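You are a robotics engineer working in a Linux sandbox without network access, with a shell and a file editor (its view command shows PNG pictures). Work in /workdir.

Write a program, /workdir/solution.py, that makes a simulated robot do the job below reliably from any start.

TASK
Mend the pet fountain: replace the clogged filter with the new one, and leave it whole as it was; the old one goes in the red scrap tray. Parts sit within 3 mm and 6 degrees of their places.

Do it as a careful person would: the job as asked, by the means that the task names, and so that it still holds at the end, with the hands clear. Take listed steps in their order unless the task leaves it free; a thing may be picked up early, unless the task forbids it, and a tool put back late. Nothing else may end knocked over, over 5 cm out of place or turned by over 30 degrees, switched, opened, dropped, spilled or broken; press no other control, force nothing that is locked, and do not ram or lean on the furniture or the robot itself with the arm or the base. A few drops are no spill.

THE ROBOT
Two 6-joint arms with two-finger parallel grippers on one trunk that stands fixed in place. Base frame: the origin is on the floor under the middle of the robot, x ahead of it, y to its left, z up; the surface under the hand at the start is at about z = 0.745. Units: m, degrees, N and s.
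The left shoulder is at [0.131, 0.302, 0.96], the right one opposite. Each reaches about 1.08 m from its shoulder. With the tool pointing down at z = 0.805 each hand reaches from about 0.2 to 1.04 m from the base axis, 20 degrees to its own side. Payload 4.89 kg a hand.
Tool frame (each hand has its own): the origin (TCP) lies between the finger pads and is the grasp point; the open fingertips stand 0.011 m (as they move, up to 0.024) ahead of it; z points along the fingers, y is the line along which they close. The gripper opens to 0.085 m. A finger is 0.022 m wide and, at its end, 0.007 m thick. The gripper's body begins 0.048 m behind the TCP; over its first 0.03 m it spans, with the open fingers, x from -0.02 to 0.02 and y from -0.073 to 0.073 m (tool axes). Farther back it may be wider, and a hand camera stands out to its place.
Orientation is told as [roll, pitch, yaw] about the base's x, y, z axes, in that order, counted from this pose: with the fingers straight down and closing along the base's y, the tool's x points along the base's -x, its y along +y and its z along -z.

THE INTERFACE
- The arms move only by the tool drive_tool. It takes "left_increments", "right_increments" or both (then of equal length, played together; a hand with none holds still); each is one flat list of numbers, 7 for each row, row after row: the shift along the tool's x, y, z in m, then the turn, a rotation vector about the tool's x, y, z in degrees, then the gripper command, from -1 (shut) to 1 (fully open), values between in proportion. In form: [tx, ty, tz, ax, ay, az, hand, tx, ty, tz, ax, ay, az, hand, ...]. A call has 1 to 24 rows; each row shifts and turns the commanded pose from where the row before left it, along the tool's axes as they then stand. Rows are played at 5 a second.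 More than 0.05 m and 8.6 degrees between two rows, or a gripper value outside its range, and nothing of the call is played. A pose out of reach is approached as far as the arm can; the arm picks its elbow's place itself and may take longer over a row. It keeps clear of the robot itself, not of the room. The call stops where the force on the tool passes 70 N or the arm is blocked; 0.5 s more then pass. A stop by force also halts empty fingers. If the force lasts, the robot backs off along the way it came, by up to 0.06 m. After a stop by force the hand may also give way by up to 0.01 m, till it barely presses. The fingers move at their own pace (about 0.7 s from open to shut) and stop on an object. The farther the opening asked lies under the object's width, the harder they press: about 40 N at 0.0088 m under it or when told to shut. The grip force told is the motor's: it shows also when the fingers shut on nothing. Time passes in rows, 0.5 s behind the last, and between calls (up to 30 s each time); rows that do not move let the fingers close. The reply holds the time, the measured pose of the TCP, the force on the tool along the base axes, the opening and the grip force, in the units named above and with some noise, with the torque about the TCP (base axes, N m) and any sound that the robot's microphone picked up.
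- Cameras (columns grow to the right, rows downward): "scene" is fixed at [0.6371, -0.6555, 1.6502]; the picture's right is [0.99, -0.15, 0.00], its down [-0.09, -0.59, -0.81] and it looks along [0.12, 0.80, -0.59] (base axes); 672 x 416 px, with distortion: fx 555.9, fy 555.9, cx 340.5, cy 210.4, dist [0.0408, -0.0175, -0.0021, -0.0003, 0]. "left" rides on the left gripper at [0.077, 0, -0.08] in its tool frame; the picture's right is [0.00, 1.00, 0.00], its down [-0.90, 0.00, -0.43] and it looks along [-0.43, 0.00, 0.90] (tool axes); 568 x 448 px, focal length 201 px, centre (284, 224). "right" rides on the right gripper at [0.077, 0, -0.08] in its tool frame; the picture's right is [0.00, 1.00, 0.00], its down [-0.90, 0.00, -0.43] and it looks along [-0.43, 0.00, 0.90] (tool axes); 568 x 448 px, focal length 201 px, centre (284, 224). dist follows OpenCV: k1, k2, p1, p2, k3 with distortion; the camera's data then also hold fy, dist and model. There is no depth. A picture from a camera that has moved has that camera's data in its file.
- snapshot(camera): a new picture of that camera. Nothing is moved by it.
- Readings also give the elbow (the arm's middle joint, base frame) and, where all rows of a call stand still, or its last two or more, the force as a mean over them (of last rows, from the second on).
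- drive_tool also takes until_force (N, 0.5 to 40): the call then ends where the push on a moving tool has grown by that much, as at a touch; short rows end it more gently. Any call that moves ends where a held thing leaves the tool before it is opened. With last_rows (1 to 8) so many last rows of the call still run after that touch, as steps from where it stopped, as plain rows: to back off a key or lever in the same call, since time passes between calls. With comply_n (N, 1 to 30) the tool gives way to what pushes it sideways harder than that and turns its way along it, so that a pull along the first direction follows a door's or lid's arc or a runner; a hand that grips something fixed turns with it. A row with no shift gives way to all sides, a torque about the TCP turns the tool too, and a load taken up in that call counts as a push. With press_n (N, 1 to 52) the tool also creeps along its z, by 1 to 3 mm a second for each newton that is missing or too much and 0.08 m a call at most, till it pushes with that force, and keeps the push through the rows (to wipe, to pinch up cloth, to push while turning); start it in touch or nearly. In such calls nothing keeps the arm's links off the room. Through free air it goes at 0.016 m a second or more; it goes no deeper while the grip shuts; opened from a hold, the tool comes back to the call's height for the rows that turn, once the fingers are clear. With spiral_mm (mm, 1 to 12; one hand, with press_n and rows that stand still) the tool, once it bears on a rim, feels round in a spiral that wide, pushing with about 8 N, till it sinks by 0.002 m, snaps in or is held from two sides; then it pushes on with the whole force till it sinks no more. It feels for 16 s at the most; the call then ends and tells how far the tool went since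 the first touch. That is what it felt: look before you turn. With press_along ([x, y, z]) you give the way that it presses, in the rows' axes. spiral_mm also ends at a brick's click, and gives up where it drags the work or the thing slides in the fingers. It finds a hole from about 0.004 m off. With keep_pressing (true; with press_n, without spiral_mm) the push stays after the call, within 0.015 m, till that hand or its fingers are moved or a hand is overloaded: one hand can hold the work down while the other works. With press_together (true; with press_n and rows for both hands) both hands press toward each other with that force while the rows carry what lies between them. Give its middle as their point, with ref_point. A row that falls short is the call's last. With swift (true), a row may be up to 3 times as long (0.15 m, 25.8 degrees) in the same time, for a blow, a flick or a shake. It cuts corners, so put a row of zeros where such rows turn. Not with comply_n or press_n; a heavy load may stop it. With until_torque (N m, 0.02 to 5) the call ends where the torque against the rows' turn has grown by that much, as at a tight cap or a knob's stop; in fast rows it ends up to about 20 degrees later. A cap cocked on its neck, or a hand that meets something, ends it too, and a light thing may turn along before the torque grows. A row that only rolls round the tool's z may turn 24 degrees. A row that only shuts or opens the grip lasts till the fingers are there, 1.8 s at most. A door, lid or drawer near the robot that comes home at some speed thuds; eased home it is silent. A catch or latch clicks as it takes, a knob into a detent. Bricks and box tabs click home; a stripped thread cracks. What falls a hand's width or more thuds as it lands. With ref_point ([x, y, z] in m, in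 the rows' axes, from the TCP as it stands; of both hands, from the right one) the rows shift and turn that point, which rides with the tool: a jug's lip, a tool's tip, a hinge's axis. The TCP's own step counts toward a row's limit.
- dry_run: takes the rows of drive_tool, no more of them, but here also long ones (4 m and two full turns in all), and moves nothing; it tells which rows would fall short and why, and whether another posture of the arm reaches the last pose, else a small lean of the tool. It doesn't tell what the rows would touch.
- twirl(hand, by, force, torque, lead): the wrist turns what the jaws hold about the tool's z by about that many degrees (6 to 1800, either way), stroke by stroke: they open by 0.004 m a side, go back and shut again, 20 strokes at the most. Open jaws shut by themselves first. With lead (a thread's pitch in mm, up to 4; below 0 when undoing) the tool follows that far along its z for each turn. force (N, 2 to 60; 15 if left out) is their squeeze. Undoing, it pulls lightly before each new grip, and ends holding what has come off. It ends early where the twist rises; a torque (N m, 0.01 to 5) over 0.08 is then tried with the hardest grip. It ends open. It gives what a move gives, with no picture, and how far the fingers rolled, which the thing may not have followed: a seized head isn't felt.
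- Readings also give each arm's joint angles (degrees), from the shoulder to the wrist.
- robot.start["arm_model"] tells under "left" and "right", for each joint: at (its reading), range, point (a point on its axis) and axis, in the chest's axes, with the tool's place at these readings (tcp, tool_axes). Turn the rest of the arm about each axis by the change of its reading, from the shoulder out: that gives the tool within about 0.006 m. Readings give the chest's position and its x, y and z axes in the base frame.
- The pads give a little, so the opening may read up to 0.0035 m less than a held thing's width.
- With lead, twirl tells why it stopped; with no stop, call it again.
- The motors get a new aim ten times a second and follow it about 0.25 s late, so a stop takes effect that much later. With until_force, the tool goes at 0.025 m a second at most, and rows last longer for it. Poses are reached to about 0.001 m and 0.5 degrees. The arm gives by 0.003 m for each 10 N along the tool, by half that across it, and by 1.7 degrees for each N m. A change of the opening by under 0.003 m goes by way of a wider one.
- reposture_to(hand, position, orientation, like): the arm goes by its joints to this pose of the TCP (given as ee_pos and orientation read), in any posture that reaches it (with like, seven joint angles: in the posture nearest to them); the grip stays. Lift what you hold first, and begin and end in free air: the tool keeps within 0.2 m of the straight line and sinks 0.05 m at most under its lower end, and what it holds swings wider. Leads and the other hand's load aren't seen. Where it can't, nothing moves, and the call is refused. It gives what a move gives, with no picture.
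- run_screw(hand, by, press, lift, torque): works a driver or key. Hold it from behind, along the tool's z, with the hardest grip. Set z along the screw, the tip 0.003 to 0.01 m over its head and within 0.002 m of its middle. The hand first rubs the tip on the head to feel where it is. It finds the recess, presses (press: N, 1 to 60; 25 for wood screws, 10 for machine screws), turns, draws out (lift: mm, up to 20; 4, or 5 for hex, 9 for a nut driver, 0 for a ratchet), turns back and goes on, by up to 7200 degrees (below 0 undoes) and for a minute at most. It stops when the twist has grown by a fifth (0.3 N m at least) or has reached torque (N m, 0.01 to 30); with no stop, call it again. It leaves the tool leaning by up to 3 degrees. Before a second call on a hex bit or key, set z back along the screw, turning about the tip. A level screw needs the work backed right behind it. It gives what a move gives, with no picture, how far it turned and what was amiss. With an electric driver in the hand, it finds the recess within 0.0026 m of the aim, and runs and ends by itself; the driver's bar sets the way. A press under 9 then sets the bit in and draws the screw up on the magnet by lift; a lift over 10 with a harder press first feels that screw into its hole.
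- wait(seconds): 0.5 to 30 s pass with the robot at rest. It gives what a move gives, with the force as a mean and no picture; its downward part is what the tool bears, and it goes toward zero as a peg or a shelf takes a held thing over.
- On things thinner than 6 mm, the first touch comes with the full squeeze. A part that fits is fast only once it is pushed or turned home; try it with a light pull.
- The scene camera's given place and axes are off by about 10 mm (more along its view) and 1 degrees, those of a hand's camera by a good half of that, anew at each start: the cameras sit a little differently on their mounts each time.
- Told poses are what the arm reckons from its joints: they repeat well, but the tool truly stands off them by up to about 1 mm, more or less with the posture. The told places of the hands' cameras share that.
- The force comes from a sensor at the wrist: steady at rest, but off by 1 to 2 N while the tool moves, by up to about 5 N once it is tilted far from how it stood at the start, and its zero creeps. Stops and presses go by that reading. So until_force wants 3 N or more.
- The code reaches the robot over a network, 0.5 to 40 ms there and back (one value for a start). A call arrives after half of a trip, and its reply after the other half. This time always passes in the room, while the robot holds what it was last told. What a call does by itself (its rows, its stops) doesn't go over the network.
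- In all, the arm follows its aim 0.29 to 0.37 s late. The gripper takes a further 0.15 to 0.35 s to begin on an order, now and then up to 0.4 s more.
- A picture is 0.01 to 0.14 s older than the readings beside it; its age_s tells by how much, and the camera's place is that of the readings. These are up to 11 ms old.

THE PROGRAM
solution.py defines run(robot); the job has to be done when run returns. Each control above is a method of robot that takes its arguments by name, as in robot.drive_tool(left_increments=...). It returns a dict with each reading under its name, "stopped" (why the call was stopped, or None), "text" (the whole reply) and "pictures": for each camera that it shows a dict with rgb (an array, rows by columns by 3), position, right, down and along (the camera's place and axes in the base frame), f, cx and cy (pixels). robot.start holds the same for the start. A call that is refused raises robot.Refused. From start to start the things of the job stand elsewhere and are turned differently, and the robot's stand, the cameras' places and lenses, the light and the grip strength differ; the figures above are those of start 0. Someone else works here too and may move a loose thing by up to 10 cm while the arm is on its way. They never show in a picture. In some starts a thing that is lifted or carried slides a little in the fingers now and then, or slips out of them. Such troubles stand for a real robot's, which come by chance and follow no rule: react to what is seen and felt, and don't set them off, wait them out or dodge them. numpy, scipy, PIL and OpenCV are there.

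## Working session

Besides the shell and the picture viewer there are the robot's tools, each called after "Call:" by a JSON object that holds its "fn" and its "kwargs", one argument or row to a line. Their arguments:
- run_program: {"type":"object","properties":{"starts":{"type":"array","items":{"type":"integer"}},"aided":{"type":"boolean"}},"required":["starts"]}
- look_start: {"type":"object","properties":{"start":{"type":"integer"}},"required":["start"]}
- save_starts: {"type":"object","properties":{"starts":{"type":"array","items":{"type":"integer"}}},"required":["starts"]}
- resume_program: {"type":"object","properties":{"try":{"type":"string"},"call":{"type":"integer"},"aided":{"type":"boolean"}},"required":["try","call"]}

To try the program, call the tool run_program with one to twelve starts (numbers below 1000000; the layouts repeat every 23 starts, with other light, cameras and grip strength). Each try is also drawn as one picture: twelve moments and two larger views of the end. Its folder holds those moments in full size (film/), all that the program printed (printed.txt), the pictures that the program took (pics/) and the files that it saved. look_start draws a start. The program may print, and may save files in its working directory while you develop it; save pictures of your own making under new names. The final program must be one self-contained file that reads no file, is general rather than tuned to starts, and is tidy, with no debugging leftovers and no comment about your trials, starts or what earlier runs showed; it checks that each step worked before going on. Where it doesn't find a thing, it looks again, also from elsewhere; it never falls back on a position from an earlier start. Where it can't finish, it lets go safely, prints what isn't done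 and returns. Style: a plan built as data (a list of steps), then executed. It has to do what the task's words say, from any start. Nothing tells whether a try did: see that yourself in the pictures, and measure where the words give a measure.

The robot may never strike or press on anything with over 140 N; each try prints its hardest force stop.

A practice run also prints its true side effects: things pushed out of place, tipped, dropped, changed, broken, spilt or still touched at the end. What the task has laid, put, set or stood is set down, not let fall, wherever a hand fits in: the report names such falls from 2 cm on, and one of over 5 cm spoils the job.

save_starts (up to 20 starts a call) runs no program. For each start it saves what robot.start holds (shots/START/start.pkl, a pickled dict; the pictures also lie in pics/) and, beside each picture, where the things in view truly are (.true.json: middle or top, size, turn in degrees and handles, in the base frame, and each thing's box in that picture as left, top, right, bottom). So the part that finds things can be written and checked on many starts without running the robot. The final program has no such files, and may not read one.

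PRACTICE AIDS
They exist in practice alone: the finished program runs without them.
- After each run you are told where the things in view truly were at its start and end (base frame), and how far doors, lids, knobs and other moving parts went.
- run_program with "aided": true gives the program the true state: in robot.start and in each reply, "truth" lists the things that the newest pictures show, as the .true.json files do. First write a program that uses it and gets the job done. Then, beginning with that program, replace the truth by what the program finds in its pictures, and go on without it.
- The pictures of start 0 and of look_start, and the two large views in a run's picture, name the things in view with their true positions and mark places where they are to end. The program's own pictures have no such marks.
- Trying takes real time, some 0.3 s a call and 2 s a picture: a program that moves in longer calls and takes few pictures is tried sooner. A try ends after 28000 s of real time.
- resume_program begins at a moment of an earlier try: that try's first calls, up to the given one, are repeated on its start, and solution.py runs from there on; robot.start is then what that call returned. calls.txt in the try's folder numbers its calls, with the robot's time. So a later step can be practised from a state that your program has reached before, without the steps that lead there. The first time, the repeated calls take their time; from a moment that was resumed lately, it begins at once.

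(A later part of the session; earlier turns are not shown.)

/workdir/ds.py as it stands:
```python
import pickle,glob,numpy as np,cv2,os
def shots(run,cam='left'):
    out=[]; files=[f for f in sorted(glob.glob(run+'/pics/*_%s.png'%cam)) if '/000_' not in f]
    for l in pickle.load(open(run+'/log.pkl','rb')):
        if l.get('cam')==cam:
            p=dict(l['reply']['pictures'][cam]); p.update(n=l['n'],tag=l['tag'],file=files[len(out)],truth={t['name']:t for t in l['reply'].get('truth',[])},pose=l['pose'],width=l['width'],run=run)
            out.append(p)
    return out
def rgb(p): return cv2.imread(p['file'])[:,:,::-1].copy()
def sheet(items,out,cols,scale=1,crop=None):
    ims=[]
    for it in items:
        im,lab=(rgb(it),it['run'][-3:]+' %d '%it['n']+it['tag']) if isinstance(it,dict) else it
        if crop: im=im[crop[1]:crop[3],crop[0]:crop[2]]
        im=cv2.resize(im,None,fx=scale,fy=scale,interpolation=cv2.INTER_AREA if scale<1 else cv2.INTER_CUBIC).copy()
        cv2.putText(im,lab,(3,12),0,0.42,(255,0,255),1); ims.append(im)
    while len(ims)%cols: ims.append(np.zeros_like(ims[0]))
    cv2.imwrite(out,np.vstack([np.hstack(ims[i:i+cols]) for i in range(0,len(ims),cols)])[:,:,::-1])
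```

```bash
cd /workdir && cat src/c_parts.py && cat vt.py vt1.py
```

```text
# ---------------------------------------------------------------- finding round parts

SPOKES = heading(np.arange(0, 360, 5.0))


def outline(view, foot, profile):
    """For each spoke, the point of a turned body that is seen farthest out."""
    radius, height = np.array(profile).T
    drop = view.eye[2] - foot[2]
    reach = (radius * drop + (SPOKES @ (foot - view.eye))[:, None] * height) / (drop - height)
    widest = reach.argmax(1)
    return foot + SPOKES * radius[widest, None] + UP * height[widest, None]


def trace(view, foot, circle, margin):
    """Search along each spoke for a circle. Returns its points, their misfits and weights."""
    profile, finder = circle
    points, step = outline(view, foot, profile), view.grain(foot + profile[-1][1] * UP) / 3
    half = int(np.ceil(margin / step))
    offsets = np.arange(-half - 12, half + 13) * step
    strips = points[:, None] + SPOKES[:, None] * offsets[:, None]
    curve, trust = finder(view.sample(view.rgb, strips))
    free = view.sees(strips)
    before, after = np.roll(curve, 1, 1), np.roll(curve, -1, 1)
    peaks = (curve > before) & (curve >= after) & (np.abs(offsets) <= half * step) & free
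    worth = peaks * trust * (1 - 0.5 * (offsets / (half * step)) ** 2)
    best = np.arange(len(SPOKES)), worth.argmax(1)
    bend = np.minimum(before[best] - 2 * curve[best] + after[best], -1e-9)
    misfit = offsets[best[1]] + step * np.clip((before[best] - after[best]) / (2 * bend), -1, 1)
    seen = free[:, half + 9:half + 16].all(1)
    return points[seen], SPOKES[seen], misfit[seen], (peaks * trust)[best][seen]


def fit_circles(views, part, guess, doubt, margin):
    """Fit a part's place to its circles in some views; doubt is that of the guess's height."""
    foot, quality = np.array(guess, float), 0.0
    pairs = [(view, circle) for view in views for circle in part.circles]
    for width in (margin, margin / 2, 0.002, 0.0015):
        rows, misfits, trusts, grains = [], [], [], []
        for index, (view, circle) in enumerate(pairs):
            grain = view.grain(foot + part.height * UP)
            points, spokes, misfit, trust = trace(view, foot, circle, max(width, 2 * grain))
            if len(points) < 16:
                return Sighting(foot, 0.0)
            sight = points - view.eye
            row = np.zeros((len(points), 3 + len(pairs)))
            row[:, :2] = spokes[:, :2]
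            row[:, 2] = (spokes * sight).sum(1) / -sight[:, 2]
            row[:, 3 + index] = 1
            rows.append(row)
            misfits.append(misfit)
            trusts.append(trust)
            grains.append(np.full(len(points), grain))
        owner = np.concatenate([np.full(len(row), i // len(part.circles)) for i, row in enumerate(rows)])
        row, misfit, trust, grain = map(np.concatenate, (rows, misfits, trusts, grains))
        stiffness = np.diag(1 / np.array([0.01, 0.01, doubt] + [0.0002] * len(pairs)) ** 2)
        drawn = np.zeros(row.shape[1])
        drawn[2] = guess[2] - foot[2]
        change = np.zeros(row.shape[1])
        for scale in np.geomspace(width, 0.0002, 6):
            weight = trust / (1 + ((misfit - row @ change) / np.maximum(scale, 0.5 * grain)) ** 2) ** 2
            weight = weight / grain ** 2
            change = np.linalg.solve(row.T * weight @ row + stiffness,
                                     row.T * weight @ misfit + stiffness @ drawn)
        foot = foot + change[:3]
        if foot[2] + part.height > min(view.eye[2] for view in views) - 0.04:
            return Sighting(foot, 0.0)
        good = (np.abs(misfit - row @ change) < np.maximum(0.0006, 0.8 * grain)) * ramp(trust, 0.1, 0.5)
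        quality = min(good[owner == i].mean() for i in range(len(views)))
    return Sighting(foot, float(quality))


def face(view, foot, part):
    """Colours from the part's top, between its hole and its rim."""
    radii = np.linspace(0.55, 0.8, 4) * part.radius
    points = foot + part.height * UP * (0.7 if part is DOME else 1) + SPOKES[:, None] * radii[:, None]
    return view.sample(view.rgb, points)[view.sees(points)]


def looks_like(view, foot, part):
    if part is BOWL:
        return True
    colours = face(view, foot, part)
    if len(colours) < 60:
        return False
    if part is SPOUT or part is DOME:
        return (yellowness if part is SPOUT else blueness)(colours).mean() > 0.65
    light = colours.mean(1)
    mottled = np.median(np.abs(np.diff(light))) / (light.mean() + 10)
    warm = np.mean((colours[:, 0] - colours[:, 2]) / (colours[:, 0] + 20))
    if part is OLD_FILTER:
        return mottled > 0.05 and warm > 0.05
    return mottled < 0.06 and -0.2 < warm < 0.15


def dark_dots(view):
    """The pixels of all small round dark spots."""
    light = cv2.GaussianBlur(np.log(view.rgb.mean(2) + 20), (0, 0), 1.3)
    xx, yy, xy = (cv2.Sobel(light, -1, a, b) for a, b in ((2, 0), (0, 2), (1, 1)))
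    mean, split = (xx + yy) / 2, np.hypot((xx - yy) / 2, xy)
    round_ = mean - split
    peaks = (round_ == cv2.dilate(round_, np.ones((5, 5)))) & (round_ > 0.012) & (split < 0.6 * mean)
    y, x = np.nonzero(peaks & (view.free > 0))
    shifts = [(a - b) / (2 * np.minimum(a - 2 * mean[y, x] + b, -1e-9))
              for a, b in ((mean[y, x - 1], mean[y, x + 1]), (mean[y - 1, x], mean[y + 1, x]))]
    return np.stack([x, y], 1) + np.clip(np.stack(shifts, 1), -1, 1)


def disc_holes(pose):
    """The holes of a disc with this place, turn, and tilt as a rotation vector."""
    ring = HOLE_RING * heading(pose[3] + np.arange(HOLE_COUNT) * 360 / HOLE_COUNT) + HOLE_HEIGHT * UP
    return pose[:3] + Rotation.from_rotvec([pose[4], pose[5], 0]).apply(ring)


def match_holes(view, dots, pose, slack):
    """Which holes have a dot within the slack, those dots, and how many holes are in sight."""
    holes = disc_holes(pose)
    gaps = np.linalg.norm(view.pixel(holes)[:, None] - dots, axis=2)
    seen = view.sees(holes[None])[0]
    found = seen & (gaps.min(1) * view.grain(pose[:3]) < slack)
    return found, dots[gaps.argmin(1)[found]], int(seen.sum())


def fit_disc(view, guess, span, doubt):
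    """Find the disc by its ring of holes, within span of the guess."""
    dots, starts, step = dark_dots(view), [], 0.002
    if len(dots) < 8:
        return Sighting(guess, 0.0)
    for z in guess[2] + 0.005 * np.arange(-round(2 * doubt / 0.005), round(2 * doubt / 0.005) + 1):
        spots = view.onto(dots, z + HOLE_HEIGHT)
        spots = spots[apart(spots, guess) < span + HOLE_RING + 0.005]
        middles = square(at_height(guess, z), span, step)
        cells = ((spots[:, None] - HOLE_RING * heading(np.arange(0, 360, 1.0)) - middles[0, 0]) / step)
        cells = cells[..., :2].round().astype(int).reshape(-1, 2)
        inside = ((cells >= 0) & (cells < len(middles))).all(1)
        phases = np.tile(np.exp(1j * np.radians(HOLE_COUNT * np.arange(0, 360, 1.0))), len(spots))
        votes = np.zeros(middles.shape[:2], complex)
        np.add.at(votes, (cells[inside, 1], cells[inside, 0]), phases[inside])
        votes = cv2.blur(votes.real, (2, 2)) + 1j * cv2.blur(votes.imag, (2, 2))
        top = np.unravel_index(np.abs(votes).argmax(), votes.shape)
        turn = np.degrees(np.angle(votes[top])) / HOLE_COUNT
        starts.append((abs(votes[top]), np.r_[middles[top] - FLAT * step / 2, turn, 0, 0]))
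    best = Sighting(guess, 0.0)
    for _, pose in sorted(starts, key=lambda start: -start[0])[:3]:
        for slack in (0.005, 0.004, 0.003, 0.002):
            found, pixels, _ = match_holes(view, dots, pose, slack)
            if found.sum() < 7:
                break
            pose = least_squares(
                lambda p: np.r_[(view.pixel(disc_holes(p)[found]) - pixels).ravel(), 3 * p[4:]],
                pose, loss="soft_l1", f_scale=0.4, x_scale=[1e-3, 1e-3, 1e-3, 1, 0.01, 0.01]).x
        else:
            found, _, in_sight = match_holes(view, dots, pose, 0.0012)
            quality = found.sum() / max(in_sight, 10)
            if quality > best.quality:
                best = Sighting(pose[:3], quality, float(np.degrees(np.hypot(*pose[4:]))))
    return best


def likely_places(view, part, guess, span, count):
    """The places within span of the guess where the picture is most like the part."""
    step = 0.001 if span < 0.05 else 0.002
    level = {DOME: 0.3, CAGE: 0.8}.get(part, 1.0) * part.height
    points = square(guess + level * UP, span + part.radius + 0.012, step)
    rgb, seen = view.sample(view.rgb, points, cv2.INTER_LINEAR), view.sees(points).astype(np.float32)
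    around = np.linalg.norm(square(np.zeros(3), part.radius + 0.012, step), axis=-1)

    def mean(image, low, high):
        band = ((around >= low) & (around <= high)).astype(np.float32)
        weight = cv2.filter2D(seen, -1, band / band.sum())
        return cv2.filter2D(image * seen, -1, band / band.sum()) / np.maximum(weight, 0.05), weight

    def contrast(image, inner, outer):
        (first, weight), (second, _) = mean(image, *inner), mean(image, *outer)
        return (first - second) * ramp(weight, 0.2, 0.5)

    edge = part.radius
    body, beyond = (0.45 * edge, edge - 0.001), (edge + 0.002, edge + 0.008)
    if part is SPOUT or part is DOME:
        score = contrast((yellowness if part is SPOUT else blueness)(rgb), body, beyond)
    elif part is NEW_FILTER:
        tint = np.clip((rgb[..., 2] - rgb[..., 0]) / (rgb[..., 2] + 20), -0.03, 0.2)
        rim = (edge - 0.002, edge + 0.001)
        score = np.minimum(contrast(tint, rim, (0.014, 0.018)), contrast(tint, rim, beyond))
    elif part is BOWL:
        rim = (0.082, 0.0855)
        score = contrast(-darkness(rgb), rim, (0.077, 0.081)) + contrast(-darkness(rgb), rim, (0.087, 0.091))
    else:
        score = contrast(darkness(rgb) - (redness(rgb) if part is OLD_FILTER else woodness(rgb)), body, beyond)
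    score[apart(points, guess) > span] = -1
    places = []
    for _ in range(count):
        top = np.unravel_index(score.argmax(), score.shape)
        if score[top] > 0:
            places.append(points[top] - level * UP)
            score[apart(points, points[top]) < 0.012] = -1
    return places


def sight(view, part, guess, span, doubt, taken=()):
    """The part within span of the guess and off the places that others have taken, or None."""
    if part is DISC:
        sightings = [fit_disc(view, guess, span, doubt)]
    else:
        sightings = [fit_circles([view], part, place, doubt, 0.005)
                     for place in likely_places(view, part, guess, span, 2 if span < 0.05 else 6)]
        sightings = [s for s in sightings if s.quality > 0 and looks_like(view, s.place, part)]
    sightings = [s for s in sightings if s.quality > ENOUGH.get(part, 0.6)
                 and all(apart(s.place, place) > 0.015 for place in taken)]
    return max(sightings, key=lambda s: s.quality, default=None)


ENOUGH = {BOWL: 0.45, OLD_FILTER: 0.5}

import ds,pickle,sys,time,numpy as np
exec(''.join(open('src/'+f).read() for f in sorted(ds.os.listdir('src')) if f[0] in 'abcd' and f.endswith('.py')))
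np.set_printoptions(suppress=True,linewidth=200)
CAL=pickle.load(open('my/cal.pkl','rb')); BAL={}
def view(s):
    run=s['run']; m=CAL[run]
    if run not in BAL:
        q=[x for x in ds.shots(run) if x['tag']=='cal'][6]; v=View({**q,'rgb':ds.rgb(q)},q['pose'],q['width'],m[:6],1)
        P=square(at_height(m[6:9],0.755)-0.15*heading(45)-0.03*heading(135),0.06,0.003); g=np.median(v.sample(v.rgb,P)[v.sees(P)],0); BAL[run]=g.mean()/g
    return View({**s,'rgb':ds.rgb(s)},s['pose'],s['width'],m[:6],BAL[run])
NAMES={'yellow spout':SPOUT,'blue fountain dome':DOME,'drinking disc':DISC,'filter cage':CAGE,'clogged filter':OLD_FILTER,'new filter':NEW_FILTER,'pet fountain bowl':BOWL}
def true(s,name):
    t=s['truth'][name]; return np.array([*t['centre'][:2],t['foot_top_z'][0]])
from vt import *
import collections
rng=np.random.default_rng(0); R=collections.defaultdict(list); bad=[]
only=sys.argv[1].split(',') if len(sys.argv)>1 else None
for run in CAL:
    for s in ds.shots(run):
        jobs=[]
        for n in NAMES:
            if s['tag'].startswith(n):
                k=s['tag'][len(n)+1:]
                if k.startswith('pick') or k in('gripped','lifted','carried','beside','over post','parked','parked high','fitted'):
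                    on=n in s['truth'] and apart(true(s,n),CAL[run][6:9])<0.01 and k not in('lifted','over post')
                    jobs.append((n,('held' if k in('lifted','carried','beside','over post') else 'close' if k in('gripped','pick 0.00') else 'far')+(' post' if on else '')))
                if k in('beside','over post','fitted','lifted') and apart(s['pose'][0],CAL[run][6:9])<0.12 and not(n=='drinking disc' and k in('over post','lifted')): jobs.append(('pet fountain bowl',k+(' disc' if n=='drinking disc' else '')))
        if s['tag']=='tray left': jobs.append(('clogged filter','tray'))
        if s['tag']=='post': jobs.append(('pet fountain bowl','post'))
        jobs=[j for j in jobs if j[0] in s['truth'] and (only is None or any(o in j[0] for o in only))]
        if not jobs: continue
        v=view(s)
        for n,k in jobs:
            p=true(s,n); t0=time.time(); part=NAMES[n]
            g=sight(v,part,p+rng.uniform(-1,1,3)*[0.01,0.01,0 if part is BOWL else 0.002],0.02,0.0005 if part is BOWL else 0.004)
            if g is None or apart(g.place,p)>0.003:
                f=fit_circles([v],part,p,0.004,0.003) if part is not DISC else fit_disc(v,p,0.01,0.004)
                bad.append((run[-8:],s['n'],s['tag'],n[-6:],g and ((g.place-p)*1e3).round(1),'direct',round(f.quality,2),((f.place-p)*1e3).round(1),part is DISC or looks_like(v,p,part)))
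            else: R[n,k].append([*(g.place-p)*1e3,g.quality,g.tilt,time.time()-t0])
for k in sorted(R):
    a=np.array(R[k]); print('%-20s %-12s n%3d mean'%(*k,len(a)),a[:,:3].mean(0).round(1),'sd',a[:,:3].std(0).round(1),'q min %.2f med %.2f tilt %.1f t %.2f'%(a[:,3].min(),np.median(a[:,3]),a[:,4].max(),a[:,5].mean()))
print(len(bad))
for b in bad[::max(1,len(bad)//14)]: print(*b)
```

```bash
cd /workdir && cat lib2.py aux2.py exp2.py
```

```text
import numpy as np, pickle
from scipy.spatial.transform import Rotation as Rot
R0=np.diag([-1.,1.,-1.]); Z=np.array([0,0,1.])
LOG=[]; N=[0]; TRUTH={}
def ori(yaw=0,pitch=0,roll=0):
    return Rot.from_euler('xyz',[roll,pitch,yaw],degrees=True).as_matrix()@R0
def lean(az,tilt): return ori(az-180,tilt)
def head(az): return np.array([np.cos(np.radians(az)),np.sin(np.radians(az)),0])
def tip(w): return 0.011+np.sqrt(0.0571**2-(w/2-0.0049)**2)-0.043
def heard(r): return ['!'+l[:150] for l in r['text'].split('\n') if not l.startswith(('left_','right_','chest','clock','hardest','left joints','right joints','truth','stopped'))]
class Lost(Exception): pass
def record(r,tag,**k):
    N[0]+=1
    for t in r.get('truth',[]): TRUTH[t['name']]=t
    d={k:v for k,v in r.items() if k!='pictures'}
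    d['pictures']={c:{k:v for k,v in p.items() if k!='rgb'} for c,p in r.get('pictures',{}).items()}
    LOG.append(dict(n=N[0],tag=tag,reply=d,**k)); return r
class Arm:
    def __init__(s,robot,side='left'):
        s.r=robot; s.side=side; s.last=robot.start; s.g=1.0; s.sync()
    def sync(s): s.p,s.R=s.meas()
    def meas(s):
        o=s.last[s.side+'_orientation']
        return np.array(s.last[s.side+'_ee_pos']),Rot.from_euler('xyz',o,degrees=True).as_matrix()@R0
    def rows(s,way,step,turn):
        p,R=s.p.copy(),s.R.copy(); out=[]
        for q,Q in way:
            q=np.array(q,float); Q=R if Q is None else Q
            rv=Rot.from_matrix(R.T@Q).as_rotvec()
            n=max(1,int(np.ceil(max(np.linalg.norm(q-p)/step,np.degrees(np.linalg.norm(rv))/turn))))
            d=(q-p)/n; dR=Rot.from_rotvec(rv/n).as_matrix()
            for i in range(n):
                row=list(R.T@d)+list(np.degrees(rv/n))+[s.g]; R=R@dR; p=p+d
                out.append((row,p,R))
        return out
    def call(s,rows,tag,**k):
        s.last=record(s.r.drive_tool(**{s.side+'_increments':[float(v) for r in rows for v in r]},**k),tag,side=s.side); return s.last
    def go(s,q,Q=None,step=0.04,turn=7.5,tag='',**k):
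        rows=s.rows([(q,Q)],step,turn)
        for i in range(0,len(rows),24):
            part=rows[i:i+24]
            r=s.call([x[0] for x in part],tag,**k); s.p,s.R=part[-1][1:]
            s.show(tag)
            p,R=s.meas(); rv=Rot.from_matrix(R@s.R.T).as_rotvec()
            if r['stopped']:
                s.sync()
                if 'left the tool' in r['stopped']: raise Lost()
                break
            if np.linalg.norm(r[s.side+'_force'])<4.5:
                if np.linalg.norm(p-s.p)>0.004 or np.linalg.norm(rv)>0.025:
                    print('   SYNC'); s.sync()
                else: s.p=s.p+0.3*(p-s.p); s.R=Rot.from_rotvec(0.3*rv).as_matrix()@s.R
        return r
    def width(s,w): s.g=float(np.clip(w/0.0425-1,-1,1))
    def grip(s,w,n=1,tag='',**k):
        s.width(w); r=s.call([[0]*6+[s.g]]*n,tag+' grip',**k); s.show(tag+' grip %.4f'%w); return r
    def show(s,tag):
        r=s.last; a=s.side; p,R=s.meas()
        print('%3d %6.1f'%(N[0],r['clock']),a[0],tag,r[a+'_ee_pos'],'err',np.round((p-s.p)*1000,1),np.round(np.degrees(Rot.from_matrix(R@s.R.T).as_rotvec()),1),'F',r[a+'_force'],'w',r[a+'_width'],r[a+'_finger_force'],(r['stopped'] or '')[:80], *heard(r))
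    def snap(s,tag='',cam=None):
        cam=cam or s.side
        return record(s.r.snapshot(camera=cam),tag,cam=cam,pose=s.meas(),width=s.last[s.side+'_width'])
def run(robot):
    N[0]=-1; record(robot.start,'start')
    try: job(robot)
    finally:
        pickle.dump(LOG,open('log.pkl','wb'))
        print('\n'*2+' '*1600)
import numpy as np
Z=np.array([0,0,1.])
def head(az): return np.array([np.cos(np.radians(az)),np.sin(np.radians(az)),0])
SH=np.array([0.06,0.42,0.96])
def arm_spheres(tcp,z):
    w3=tcp-0.242*z; h=w3-SH
    pan=np.degrees(np.arctan2(h[1],h[0])+np.arcsin(0.134/np.hypot(h[0],h[1])))
    e,n=head(pan),head(pan+90)
    d=np.cross(z,n); d/=np.linalg.norm(d)
    w2=w3-0.1*d; w1=w2+0.127*n
    r,up=(w1-SH)@e,w1[2]-SH[2]; D=np.hypot(r,up)
    if D>0.816: return None,D,pan
    a=np.arctan2(up,r)+np.arccos((0.425**2+D*D-0.392**2)/(0.85*D))
    el=SH+0.425*(np.cos(a)*e+np.sin(a)*Z)-0.007*n
    L=[(el-0.145*n,el,0.06),(el,w1,0.045),(w1+0.03*n,w2,0.043),(w2-0.045*d,w3,0.043),(tcp-0.28*z,tcp-0.1*z,0.043)]
    return np.vstack([np.c_[np.linspace(p,q,16),np.full(16,r)] for p,q,r in L]),D,pan
s35,c35=np.sin(np.radians(35)),np.cos(np.radians(35))
uu=head(45); vv=head(135)
def leafsd(P,l):
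    a=np.radians(l[2]); U=np.array([np.cos(a),np.sin(a),0]); V=np.array([-U[1],U[0],0]); W=V*s35+Z*c35; N=np.cross(U,W)
    d=P-(np.array([l[0],l[1],0.745])-0.094*V)
    q=np.stack([abs(d@U)-.21,d@N,d@Z-0.265,d@V-0.19],-1)
    w=np.maximum(d@W-0.322,0); front=np.sqrt(np.maximum(q[:,0],0)**2+q[:,1]**2+w**2)
    back=np.sqrt(np.maximum(q[:,0],0)**2+np.maximum(q[:,2],0)**2+np.maximum(q[:,3],0)**2)
    return np.where(q.max(1)<0,q.max(1),np.where((q[:,1]>0)|(q[:,2]>0),front,back))
def fridgesd(P,c):
    d=P-c; q=np.stack([-0.2-d@uu,0.575-d@vv],-1)
def job(robot):
    a=Arm(robot); b=Arm(robot,'right'); T=TRUTH
    xy=lambda n: np.array(T[n].get('centre',T[n].get('top')))*[1,1,0]
    c0=c=xy('yellow spout')
    u=head(45); v=head(135)
    az=np.degrees(np.arctan2(c[1]-0.42,c[0]-0.06))+35; TILT=30
    e=head(az); RW=lean(az,TILT); rad=head(az-35)
    a.go([a.p[0],a.p[1],1.15],ori(0))
    a.go([0.6,0.15,1.2],ori(0)); a.snap('over')
    a.go(c-0.2*rad+1.15*Z,ori(0)); a.snap('over')
    def aim(R,dist,off=(0,0)):
        along=R@np.array([-0.4307,0,0.9025]); cam=c+0.84*Z-dist*(along+off[0]*R[:,1]+off[1]*np.cross(along,R[:,1]))
        return cam-R@np.array([0.077,0,-0.08]),R
    for R,d,off in ((ori(az-35),0.25,(0,0)),(ori(az-35,-20),0.24,(0.3,0)),(lean(az+70,0),0.24,(0.35,0)),(lean(az+40,25),0.22,(0.1,0)),(lean(az,10),0.24,(0,0.1)),(lean(az,50),0.27,(0,0)),(lean(az,30),0.4,(0.0,-0.3)),(lean(az,30),0.2,(0,0))):
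        a.go(*aim(R,d,off),tag='cal'); a.snap('cal')
    print(a.last['left_joint angles'])
    watch=c-0.15*rad-0.05*v+1.2*Z
    a.go(watch,RW); a.snap('watch')
    s35,c35=np.sin(np.radians(35)),np.cos(np.radians(35))
    def edge(x,y,yaw,back=0,h=0.12,beta=30):
        U=head(yaw); V=np.cross(Z,U); W=V*s35+Z*c35
        zt=np.cos(np.radians(beta))*U-np.sin(np.radians(beta))*W; xt=np.sin(np.radians(beta))*U+np.cos(np.radians(beta))*W
        p=np.array([x,y,0.745])-0.094*V-0.21*U+W*h+0.026*U-(0.024+back)*zt
        return p,np.stack([xt,np.cross(zt,xt),zt],1)
    leaf=lambda:(*T['pet fountain leaflet']['centre'][:2],T['pet fountain leaflet']['yaw'])
    home=leaf(); away=(*(c+0.15*u+0.44*v)[:2],45)
    def slide(B):
        A=leaf()
        p,R=edge(*A,back=0.07)
        b.go([0.48,-0.1,1.0],ori(-70))
        b.go([0.45,0.05,0.97],ori(-125))
        b.width(0.05)
        b.go(p+[0,-0.03,0.03],R); a.snap('leaf pre'); A=leaf()
        b.go(*edge(*A,back=0.07)); b.snap('leaf pre')
        b.go(*edge(*A),step=0.015); b.snap('leaf at')
        b.grip(0)
        for k in (1/3,2/3,1):
            b.go(*edge(*(np.array(A)*(1-k)+np.array(B)*k)),step=0.012,turn=2,tag='slide')
        a.snap('leaf slid')
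        b.grip(0.05)
        b.go(*edge(*B,back=0.07),step=0.02); b.snap('leaf left')
        b.go([0.45,0.05,0.97],ori(-125))
        b.go([0.45,-0.3,1.05],ori(-70)); a.snap('leaf done')
    slide(away)
    PART={'yellow spout':(0.036,0.852,0.002),'blue fountain dome':(0.054,0.826,0.0015),'drinking disc':(0.032,0.804,0.006),'filter cage':(0.054,0.770,0.016),'clogged filter':(0.046,0.782,0.002),'new filter':(0.046,0.782,0.002)}
    def off(name,az,tilt):
        w,_,h=PART[name]; t=tip(w-0.002); s,k=np.sin(np.radians(tilt)),np.cos(np.radians(tilt))
        return -head(az)*(t*s-0.011*k+0.002)+Z*(h+t*k+0.011*s)
    def foot(name): return xy(name)+Z*T[name]['foot_top_z'][0]
    def pick(name,az=az,tilt=TILT):
        w=PART[name][0]; o=off(name,az,tilt); R=lean(az,tilt)
        a.width(w+0.022); a.snap('scene','scene')
        for h in (0.13,0.05,0):
            for k in range(3):
                p=foot(name); q=p+o+Z*h
                if np.linalg.norm((q-a.p)[:2])>0.01 and a.p[2]<0.91: a.go(a.p*[1,1,0]+0.92*Z)
                if np.linalg.norm((q-a.p)[:2])>0.01: a.go(q*[1,1,0]+Z*max(q[2],0.92),R)
                a.go(q,R,step=0.04 if h else 0.015,tag=name); a.snap('%s pick %.2f'%(name,h))
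                if np.linalg.norm(foot(name)-p)<0.003: break
                print('   MOVED',name,p,foot(name))
        a.grip(w-0.009,tag=name); a.snap(name+' gripped')
        return o
    def lift(name,o,under):
        a.go(a.p*[1,1,0]+Z*(o[2]+0.868+under),step=0.015,tag=name+' lift'); a.snap(name+' lifted')
    def under(name): return 0.034 if name=='drinking disc' else 0
    def cage_at(p):
        T.pop('filter cage',None); a.snap('cage check'); a.snap('scene','scene')
        return 'filter cage' in T and np.linalg.norm(xy('filter cage')-p)<0.02 and T['filter cage']['centre'][2]<0.8
    spots=[]
    def spot(name):
        r=0.078 if name=='drinking disc' else 0.03
        others=[(xy('new filter'),0.025),(c,0.087)]+spots
        best=[]
        for U in np.arange(-0.29,0.1,0.01):
            for V in np.arange(-0.16,0.095,0.01):
                p=c0+U*u+V*v
                gap=min(np.linalg.norm(p-q)-r-s for q,s in others)
                reach=np.linalg.norm(p[:2]-[0.06,0.42])
                if reach<0.9 and (r<0.05 or (U>-0.27 and -0.13<V<0.06)): best.append((min(gap,0.055)-0.02*np.linalg.norm(p-c)+(0.1*V if r<0.05 else 0),tuple(p),gap))
        if r>0.05:
            for U in (-0.17,-0.1,-0.03):
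                p=c0+U*u+0.225*v
                gap=min(np.linalg.norm(p-q)-r-s for q,s in others); best.append((min(gap,0.055)-0.01,tuple(p),gap))
        _,p,gap=max(best); p=np.array(p); print('   spot',name,p,(p-c0)@u,(p-c0)@v,gap); spots.append((p,r)); return p
    def park(name,o=None):
        o=pick(name) if o is None else o; lift(name,o,under(name)); p=spot(name)
        z=0.755 if (p-c0)@v<0.125 else 0.745
        a.go(p+o+Z*(0.868+under(name)),step=0.03,tag='carry'); a.snap(name+' carried')
        a.go(p+o+Z*(z+0.012+under(name)),step=0.02); a.snap(name+' low')
        a.go(p+o+Z*(z-0.005),step=0.004,until_force=3,tag='set')
        a.grip(PART[name][0]+0.02)
        a.go(a.p+0.06*Z,step=0.02); a.snap(name+' parked')
        a.go(a.p*[1,1,0]+0.93*Z); a.snap(name+' parked high')
    def fit(name,push=8,o=None):
        o=pick(name) if o is None else o; lift(name,o,under(name)); zf=PART[name][1]
        c=xy('pet fountain bowl'); up=Z*(0.868+under(name))
        d=a.p-c; d[2]=0; d/=np.linalg.norm(d)
        a.go(c+o+up+0.09*d,step=0.03,tag='carry'); a.snap(name+' beside')
        c=xy('pet fountain bowl'); o2=a.meas()[0]-foot(name); print('   in hand',np.round((o2-o)*1000,1),T[name]['tilt'])
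        if np.linalg.norm(o2-o)>0.0015: o=o2
        a.go(c+o+up,step=0.03,tag='carry'); a.snap(name+' over post')
        a.go(c+o+Z*(zf-0.003),step=0.004,until_force=push,tag='insert'); a.snap(name+' in')
        a.grip(PART[name][0]+0.02); a.go(a.p*[1,1,0]+0.93*Z,step=0.02); a.snap(name+' fitted')
    try:
        for n in ('yellow spout','blue fountain dome','drinking disc'): park(n)
        a.go(c+Z*0.95,RW); apart=cage_at(xy('pet fountain bowl'))
        if apart: print('   CAGE STAYED'); park('filter cage'); a.go(c+Z*0.95,RW); a.snap('post')
        res=[]
        for tilt in range(30,60,3):
            for az2 in range(0,60,3):
                S,D,pan=arm_spheres(xy('pet scrap')-0.02*u+off('clogged filter',az2,tilt)+0.759*Z,lean(az2,tilt)[:,2])
                if S is None or az2<pan+10: continue
                P,r=S[:,:3],S[:,3]; h=np.linalg.norm((P-c)[:,:2],axis=1)
                res.append((min((np.hypot(np.maximum(h-0.087,0),np.maximum(P[:,2]-0.817,0))-r).min(),(leafsd(P,leaf())-r).min(),(fridgesd(P,c0)-r).min(),4*(0.817-D),0.05)-0.0002*tilt,az2,tilt))
        print('   tray',max(res)); _,az2,tilt=max(res)
        o=pick('clogged filter',az2,tilt); lift('clogged filter',o,0)
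        t=xy('pet scrap')-0.02*u
        a.go(a.p+0.1*u,step=0.03); a.snap('tray far'); t=xy('pet scrap')-0.02*u
        a.go(t+o+Z*0.805,step=0.025); a.snap('tray near'); t=xy('pet scrap')-0.02*u; a.go(t+o+Z*0.80)
        a.go(t+o+Z*0.752,step=0.004,until_force=3); print(a.last['left_joint angles'])
        a.grip(0.056); a.go(a.p-0.05*a.R[:,2]+0.03*Z,step=0.015); a.snap('tray left')
        a.go(c+Z*0.93-0.03*e); a.snap('post'); a.go(c+Z*0.93-0.03*e,RW); a.snap('post')
        fit('new filter')
        if not apart:
            p=xy('drinking disc'); o=pick('drinking disc'); a.go(a.p+0.1*Z,step=0.015)
            if cage_at(p):
                print('   CAGE LEFT'); apart=True; park('drinking disc',o)
            else: fit('drinking disc',8,o)
        if apart: fit('filter cage'); fit('drinking disc')
        fit('blue fountain dome')
        fit('yellow spout',15)
    except Lost:
        print('   LOST'); a.snap('lost'); a.go(a.p+0.1*Z); a.snap('lost'); a.snap('lost','scene')
    a.go(watch,RW); a.snap('watch')
    slide(home)
```

```bash
cd /workdir && cat cal0.py vis0.py armm.py geo.py ds.py kin.py | cut -c1-260
```

```text
from vis0 import *
import ds,sys,pickle
def calib(run):
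    S=[s for s in ds.shots(run) if s['tag']=='cal']; V=[View(s,ds.rgb(s)) for s in S]
    c=np.array(S[0]['truth']['yellow spout']['centre'])*[1,1,0]+0.869*UP
    uv=[]
    for v in V:
        Y,P=v.plan(yellow(v.rgb),c,0.045,0.001)
        k=cv2.GaussianBlur(Y,(0,0),9); p=P.reshape(-1,3)[k.argmax()]
        G,P=v.plan(v.rgb[...,0].copy(),p,0.012,0.00025); G=cv2.GaussianBlur(G,(0,0),10)-cv2.GaussianBlur(G,(0,0),20)
        uv.append(v.pixel(P.reshape(-1,3)[G.argmin()]))
    def res(x,holes=None):
        out=[x[:3]/0.008*0.3,x[3:6]/0.015*0.3]
        for i,v in enumerate(V):
            v.remount(x[:6]); out.append((v.pixel(x[6:9])-uv[i])*(0.3 if holes else 1))
            if holes:
                k,q=holes[i]; a=k*np.pi/12+x[9]
                out.append((v.pixel(x[6:9]+np.stack([x[10]*np.cos(a),x[10]*np.sin(a),0*a-x[11]],1))-q).ravel())
        return np.concatenate(out)
    x=least_squares(res,np.r_[np.zeros(6),c],loss='soft_l1',f_scale=0.5).x; r=res(x)
    print(run,(x[:3]*1e3).round(1),np.degrees(x[3:6]).round(2),x[6:].round(4),np.abs(r[6:]).max().round(2))
    x=np.r_[x,0,0.06,0.062]
    for it in range(2):
        holes=[]
        for v in V:
            g=np.log(v.rgb.mean(2)+10); D=cv2.GaussianBlur(g,(0,0),2.2)-cv2.GaussianBlur(g,(0,0),0.9)
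            K,Q=[],[]
            for k in range(24):
                a=k*np.pi/12+x[9]; p=x[6:9]+[x[10]*np.cos(a),x[10]*np.sin(a),-x[11]]
                G,P=v.plan(D,p,0.004 if it==0 else 0.002,0.0001); i=np.unravel_index(G.argmax(),G.shape)
                if G.max()>0.03 and 0<min(i) and max(i)<len(G)-1: K.append(k); Q.append(v.pixel(P[i]))
            holes.append((np.array(K),np.array(Q)))
        x=least_squares(res,x,args=(holes,),loss='cauchy',f_scale=0.4).x; r=res(x,holes)
    print('              ',(x[:3]*1e3).round(1),np.degrees(x[3:6]).round(2),x[6:].round(4),np.median(np.abs(r)).round(2),[len(h[0]) for h in holes])
    return x
if __name__=='__main__':
    np.set_printoptions(suppress=True,linewidth=200)
    pickle.dump({r:calib(r) for r in sorted(ds.glob.glob('runs/01[07]*'))},open('my/cal.pkl','wb'))
import cv2, numpy as np
from scipy.optimize import least_squares
from scipy.spatial.transform import Rotation as Rot
UP=np.array([0.,0.,1.])
def heading(d): return np.array([np.cos(np.radians(d)),np.sin(np.radians(d)),0.])
def spokes(n):
    a=np.arange(n)*2*np.pi/n
    return np.stack([np.cos(a),np.sin(a),0*a],1)
class View:
    def __init__(s,p,rgb,mount=np.zeros(6)):
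        s.rgb=rgb.astype(np.float32); s.f=p['f']; s.mid=np.array([p['cx'],p['cy']])-0.5
        s.told=np.array(p['position']),np.array([p['right'],p['down'],p['along']]); s.remount(mount)
    def remount(s,m):
        C,A=s.told; s.eye=C+m[:3]@A; s.axes=Rot.from_rotvec(m[3:6]).as_matrix()@A
    def pixel(s,P):
        q=(P-s.eye)@s.axes.T
        return s.mid+s.f*q[...,:2]/np.maximum(q[...,2:],1e-3)
    def onto(s,uv,z):
        d=np.concatenate([(uv-s.mid)/s.f,np.ones_like(uv[...,:1])],-1)@s.axes
        return s.eye+d*(z-s.eye[2])/d[...,2:]
    def sample(s,img,P):
        uv=s.pixel(P).astype(np.float32)
        return cv2.remap(img,uv[...,0],uv[...,1],cv2.INTER_CUBIC,borderMode=cv2.BORDER_REPLICATE)
    def plan(s,img,c,half,res):
        t=np.arange(-half,half+res/2,res); P=c+np.stack([*np.meshgrid(t,t),np.zeros((len(t),)*2)],-1)
        return s.sample(img,P),P
def yellow(rgb):
    r,g,b=np.moveaxis(rgb,-1,0); return np.clip(((g-b)/(r+15)-0.36)/0.14,0,1)
import numpy as np
Z=np.array([0,0,1.])
def head(az): return np.array([np.cos(np.radians(az)),np.sin(np.radians(az)),0])
SH=np.array([0.06,0.42,0.96])
def arm_spheres(tcp,z):
    w3=tcp-0.242*z; h=w3-SH
    pan=np.degrees(np.arctan2(h[1],h[0])+np.arcsin(0.134/np.hypot(h[0],h[1])))
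    e,n=head(pan),head(pan+90)
    d=np.cross(z,n); d/=np.linalg.norm(d)
    w2=w3-0.1*d; w1=w2+0.127*n
    r,up=(w1-SH)@e,w1[2]-SH[2]; D=np.hypot(r,up)
    if D>0.816: return None,D,pan
    a=np.arctan2(up,r)+np.arccos((0.425**2+D*D-0.392**2)/(0.85*D))
    el=SH+0.425*(np.cos(a)*e+np.sin(a)*Z)-0.007*n
    L=[(el-0.145*n,el,0.06),(el,w1,0.045),(w1+0.03*n,w2,0.043),(w2-0.045*d,w3,0.043),(tcp-0.28*z,tcp-0.1*z,0.043)]
    return np.vstack([np.c_[np.linspace(p,q,16),np.full(16,r)] for p,q,r in L]),D,pan
if __name__=='__main__':
    from geo import leafsd,fridgesd,zt_,uu,vv
    def clear(t,z,c):
        S,D,pan=arm_spheres(t,z)
        if S is None: return None
        P,r=S[:,:3],S[:,3]; h=np.linalg.norm((P-c)[:,:2],axis=1); l=c+0.15*uu+0.44*vv
        return np.round([(np.hypot(np.maximum(h-0.007,0),np.maximum(P[:,2]-0.86,0))-r).min(),(np.hypot(np.maximum(h-0.087,0),np.maximum(P[:,2]-0.817,0))-r).min(),(leafsd(P,(l[0],l[1],45))-r).min(),(fridgesd(P,c)-r).min(),0.817-D],3),round(pan,1)
    print(clear(np.array([1.0617,0.394,0.7861]),zt_(48,31),np.array([0.884,0.2335,0])))
    print(clear(np.array([1.0975,0.3591,0.7847]),zt_(48,30),np.array([0.919,0.198,0])))
    for c in ([0.884,0.2335,0],[0.919,0.198,0],[0.849,0.339,0],[0.742,0.446,0]):
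        c=np.array(c); print(c)
        for back in (0.02,0):
          res=[]
          for tilt in range(30,66,3):
            for az in range(-10,70,3):
                s,k=np.sin(np.radians(tilt)),np.cos(np.radians(tilt))
                t=c+(0.27-back)*uu-0.015*vv-head(az)*(0.0225*s-0.011*k+0.002)+Z*(0.761+0.0225*k+0.011*s)
                q=clear(t,zt_(tilt,az),c)
                if q and az>q[1]+8: res.append((min(q[0][:4].min(),q[0][4]*4),tilt,az,q))
          for x in sorted(res,key=lambda x:-x[0])[:2]: print('  ',back,x)
import numpy as np
from leafs import L
Z=np.array([0,0,1.]); s35,c35=np.sin(np.radians(35)),np.cos(np.radians(35))
uu=np.array([1,1,0])/2**.5; vv=np.array([-1,1,0])/2**.5
def links(t,zt,side=1,flip=1):
    O=np.array([0.06,0.42*side,0.96])
    w3=t-0.242*zt; h=w3-O; ph=np.arctan2(h[1],h[0])+side*np.arcsin(0.134/np.hypot(h[0],h[1]))
    e=np.array([np.cos(ph),np.sin(ph),0]); n=np.array([-e[1],e[0],0])
    d=np.cross(zt,n); d*=flip/np.linalg.norm(d); n=n*side
    w2=w3-0.1*d; w1=w2+0.127*n; r=(w1-O)@e; z=w1[2]-O[2]; D=np.hypot(r,z)
    if D>0.813: return None
    a=np.arctan2(z,r)+np.arccos((0.425**2+D*D-0.392**2)/(2*0.425*D))
    el=O+0.425*(np.cos(a)*e+np.sin(a)*Z)-0.007*n
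    return [(O-0.138*n,el-0.131*n,0.055),(el-0.145*n,el,0.06),(el,w1,0.05),(w1,w1-0.14*n,0.045),(w2,w3+0.02*d,0.045),(t-0.25*zt,t-0.08*zt,0.045)]
S=np.linspace(0,1,40)[:,None]
def leafsd(P,l):
    a=np.radians(l[2]); U=np.array([np.cos(a),np.sin(a),0]); V=np.array([-U[1],U[0],0]); W=V*s35+Z*c35; N=np.cross(U,W)
    d=P-(np.array([l[0],l[1],0.745])-0.094*V)
    q=np.stack([abs(d@U)-.21,d@N,d@Z-0.265,d@V-0.19],-1)
    w=np.maximum(d@W-0.322,0); front=np.sqrt(np.maximum(q[:,0],0)**2+q[:,1]**2+w**2)
    back=np.sqrt(np.maximum(q[:,0],0)**2+np.maximum(q[:,2],0)**2+np.maximum(q[:,3],0)**2)
    return np.where(q.max(1)<0,q.max(1),np.where((q[:,1]>0)|(q[:,2]>0),front,back))
def fridgesd(P,c):
    d=P-c; q=np.stack([-0.2-d@uu,0.575-d@vv],-1)
def pts(B): return np.concatenate([a+S*(b-a) for a,b,r in B]),np.repeat([r for a,b,r in B],len(S))
def zt_(tilt,az): return np.array([np.sin(np.radians(tilt))*np.cos(np.radians(az)),np.sin(np.radians(tilt))*np.sin(np.radians(az)),-np.cos(np.radians(tilt))])
def traybest(c,l,dz=0,tilts=range(20,66,3),azs=range(0,61,5)):
    g=c+0.27*uu-0.015*vv-0.022*uu; g[2]=0.768+dz; res=[(-1,0,0,0,0)]
    for tilt in tilts:
        for az in azs:
            zt=zt_(tilt,az); B=links(g-0.02*zt,zt)
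            if B is None: continue
            P,r=pts(B); a,b=(leafsd(P,l)-r).min(),(fridgesd(P,c)-r).min()
            res.append((round(float(min(a,b)),3),tilt,az,round(float(a),3),round(float(b),3)))
    return max(res)
def gripbest(c,l,side,flip,h,beta):
    a=np.radians(l[2]); U=np.array([np.cos(a),np.sin(a),0]); V=np.array([-U[1],U[0],0]); W=V*s35+Z*c35
    zt=np.cos(np.radians(beta))*U-np.sin(np.radians(beta))*W
    t=np.array([l[0],l[1],0.745])-0.094*V-0.21*U+W*h+0.022*U-0.024*zt
    B=links(t,zt,side,flip)
    if B is None: return -1
    P,r=pts(B); return min((fridgesd(P,c)-r).min(),(P[:,2]-r-0.745).min())
if __name__=='__main__':
  for name,c in (('std',np.array([0.884,0.2335,0])),('far',np.array([0.919,0.198,0]))):
    for uc,vc,yaw in ((0.05,0.36,45),(0.05,0.40,45),(0.1,0.36,45),(0.1,0.40,45),(0.15,0.36,45),(0.2,0.33,45),(0.1,0.44,45),(0.15,0.40,45),(0.2,0.40,45),(0.24,0.36,45),(0.15,0.44,45),(0.18,0.45,45),(0.22,0.44,45)):
        p=c+uc*uu+vc*vv; l=(p[0],p[1],yaw)
        out=[]
        for side,flip in ((1,1),(1,-1),(-1,1),(-1,-1)):
            out.append(max((round(float(gripbest(c,l,side,flip,h,b)),3),h,b) for h in (0.06,0.08,0.1,0.12,0.15,0.18,0.22) for b in (-5,0,10,20,30,40)))
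        print(name,uc,vc,traybest(c,l),'L',*out[:2],'R',*out[2:])
import pickle,glob,numpy as np,cv2,os
def shots(run,cam='left'):
    out=[]; files=[f for f in sorted(glob.glob(run+'/pics/*_%s.png'%cam)) if '/000_' not in f]
    for l in pickle.load(open(run+'/log.pkl','rb')):
        if l.get('cam')==cam:
            p=dict(l['reply']['pictures'][cam]); p.update(n=l['n'],tag=l['tag'],file=files[len(out)],truth={t['name']:t for t in l['reply'].get('truth',[])},pose=l['pose'],width=l['width'],run=run)
            out.append(p)
    return out
def rgb(p): return cv2.imread(p['file'])[:,:,::-1].copy()
def sheet(items,out,cols,scale=1,crop=None):
    ims=[]
    for it in items:
        im,lab=(rgb(it),it['run'][-3:]+' %d '%it['n']+it['tag']) if isinstance(it,dict) else it
        if crop: im=im[crop[1]:crop[3],crop[0]:crop[2]]
        im=cv2.resize(im,None,fx=scale,fy=scale,interpolation=cv2.INTER_AREA if scale<1 else cv2.INTER_CUBIC).copy()
        cv2.putText(im,lab,(3,12),0,0.42,(255,0,255),1); ims.append(im)
    while len(ims)%cols: ims.append(np.zeros_like(ims[0]))
    cv2.imwrite(out,np.vstack([np.hstack(ims[i:i+cols]) for i in range(0,len(ims),cols)])[:,:,::-1])
import numpy as np,pickle,json,cv2
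from scipy.spatial.transform import Rotation as Rot
from scipy.optimize import least_squares,minimize
from lib0 import ori,R0
def load(i): return pickle.load(open(f'shots/{i}/start.pkl','rb'))
def ray(p,uv):
    uv=np.array(uv,float).reshape(-1,1,2)
    K=np.array([[p['f'],0,p['cx']],[0,p.get('fy',p['f']),p['cy']],[0,0,1]])
    n=cv2.undistortPoints(uv,K,np.array(p.get('dist',np.zeros(5)),float)).reshape(-1,2)
    return n[:,:1]*p['right']+n[:,1:]*p['down']+p['along']
def onz(p,uv,z):
    d=ray(p,uv); return p['position']+d*((z-p['position'][2])/d[:,2:])
class K:
    def __init__(s,st,side='left'):
        m=st['arm_model'][side]; k=[0,1,3,4,5,6]
        s.at=np.array(m['at'])[k]; s.pt=np.array(m['point'])[k]+[0,0,0.96]; s.ax=np.array(m['axis'])[k]; s.rng=np.array(m['range'])[k]
        s.ax/=np.linalg.norm(s.ax,axis=1)[:,None]
        s.tcp=np.array(m['tcp'])+[0,0,0.96]; s.R=np.array(m['tool_axes']).T
    def fk(s,q):
        R=np.eye(3);t=np.zeros(3);P=[]
        for j in range(6):
            P.append(R@s.pt[j]+t)
            r=Rot.from_rotvec(s.ax[j]*np.radians(q[j]-s.at[j])).as_matrix()
            t=t+R@(s.pt[j]-r@s.pt[j]); R=R@r
        return R@s.tcp+t,R@s.R,np.array(P)
if __name__=='__main__':
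    s=load(3); p=s['pictures']['scene']
    c=np.array([0.684,0.5]); a=np.radians(51); U=np.array([np.cos(a),np.sin(a)]); V=np.array([-U[1],U[0]])
    for uv,z in (((122.5,103.7),1.008),((267.5,39.5),1.008),((209,252.5),0.745),((324.5,158.7),0.745),((134.5,223),0.747)):
        q=onz(p,uv,z)[0]; print(q.round(3),((q[:2]-c)@U).round(3),((q[:2]-c)@V).round(3))
    k=K(s); print(k.fk([3.6,54.4,43.7,98.1,89.9,3.4]))
```

View /workdir/start0/pics/000_scene.png

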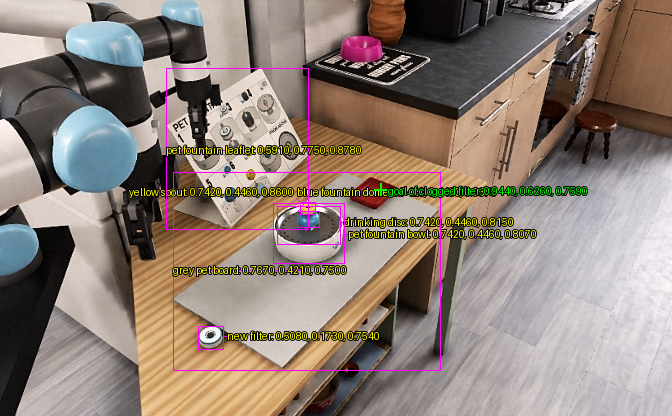

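```bash
cd /workdir && python -c "
import ds
S=ds.shots('runs/017_start5')
print([(s['n'],s['tag']) for s in S])
pick=[s for s in S if s['tag'] in('over','watch','leaf pre','tray far','tray near','post')]
ds.sheet(pick[:9],'my/a.png',3,scale=0.8)
"
```

```text
[(3, 'over'), (5, 'over'), (7, 'cal'), (9, 'cal'), (11, 'cal'), (13, 'cal'), (15, 'cal'), (17, 'cal'), (19, 'cal'), (21, 'cal'), (23, 'watch'), (27, 'leaf pre'), (36, 'leaf slid'), (42, 'leaf done'), (46, 'yellow spout pick 0.13'), (48, 'yellow spout pick 0.05'), (50, 'yellow spout pick 0.00'), (52, 'yellow spout gripped'), (54, 'yellow spout lifted'), (56, 'yellow spout carried'), (58, 'yellow spout low'), (62, 'yellow spout parked'), (64, 'yellow spout parked high'), (68, 'blue fountain dome pick 0.13'), (70, 'blue fountain dome pick 0.05'), (72, 'blue fountain dome pick 0.00'), (74, 'blue fountain dome gripped'), (76, 'blue fountain dome lifted'), (78, 'blue fountain dome carried'), (80, 'blue fountain dome low'), (84, 'blue fountain dome parked'), (86, 'blue fountain dome parked high'), (90, 'drinking disc pick 0.13'), (92, 'drinking disc pick 0.05'), (94, 'drinking disc pick 0.00'), (96, 'drinking disc gripped'), (98, 'drinking disc lifted'), (100, 'drinking disc carried'), (102, 'drinking disc low'), (106, 'drinking disc parked'), (108, 'drinking disc parked high'), (110, 'cage check'), (114, 'clogged filter pick 0.13'), (116, 'clogged filter pick 0.05'), (118, 'clogged filter pick 0.00'), (120, 'clogged filter gripped'), (122, 'clogged filter lifted'), (124, 'tray far'), (126, 'tray near'), (131, 'tray left'), (133, 'post'), (135, 'post'), (139, 'new filter pick 0.13'), (141, 'new filter pick 0.05'), (143, 'new filter pick 0.00'), (145, 'new filter gripped'), (147, 'new filter lifted'), (149, 'new filter beside'),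 (151, 'new filter over post'), (153, 'new filter in'), (156, 'new filter fitted'), (160, 'drinking disc pick 0.13'), (162, 'drinking disc pick 0.05'), (164, 'drinking disc pick 0.00'), (166, 'drinking disc gripped'), (168, 'cage check'), (171, 'drinking disc lifted'), (173, 'drinking disc beside'), (175, 'drinking disc over post'), (178, 'drinking disc in'), (181, 'drinking disc fitted'), (185, 'blue fountain dome pick 0.13'), (187, 'blue fountain dome pick 0.05'), (189, 'blue fountain dome pick 0.00'), (191, 'blue fountain dome gripped'), (193, 'blue fountain dome lifted'), (195, 'blue fountain dome beside'), (197, 'blue fountain dome over post'), (199, 'blue fountain dome in'), (202, 'blue fountain dome fitted'), (206, 'yellow spout pick 0.13'), (208, 'yellow spout pick 0.05'), (210, 'yellow spout pick 0.00'), (212, 'yellow spout gripped'), (214, 'yellow spout lifted'), (216, 'yellow spout beside'), (218, 'yellow spout over post'), (220, 'yellow spout in'), (223, 'yellow spout fitted'), (225, 'watch'), (229, 'leaf pre'), (238, 'leaf slid'), (244, 'leaf done')]
```

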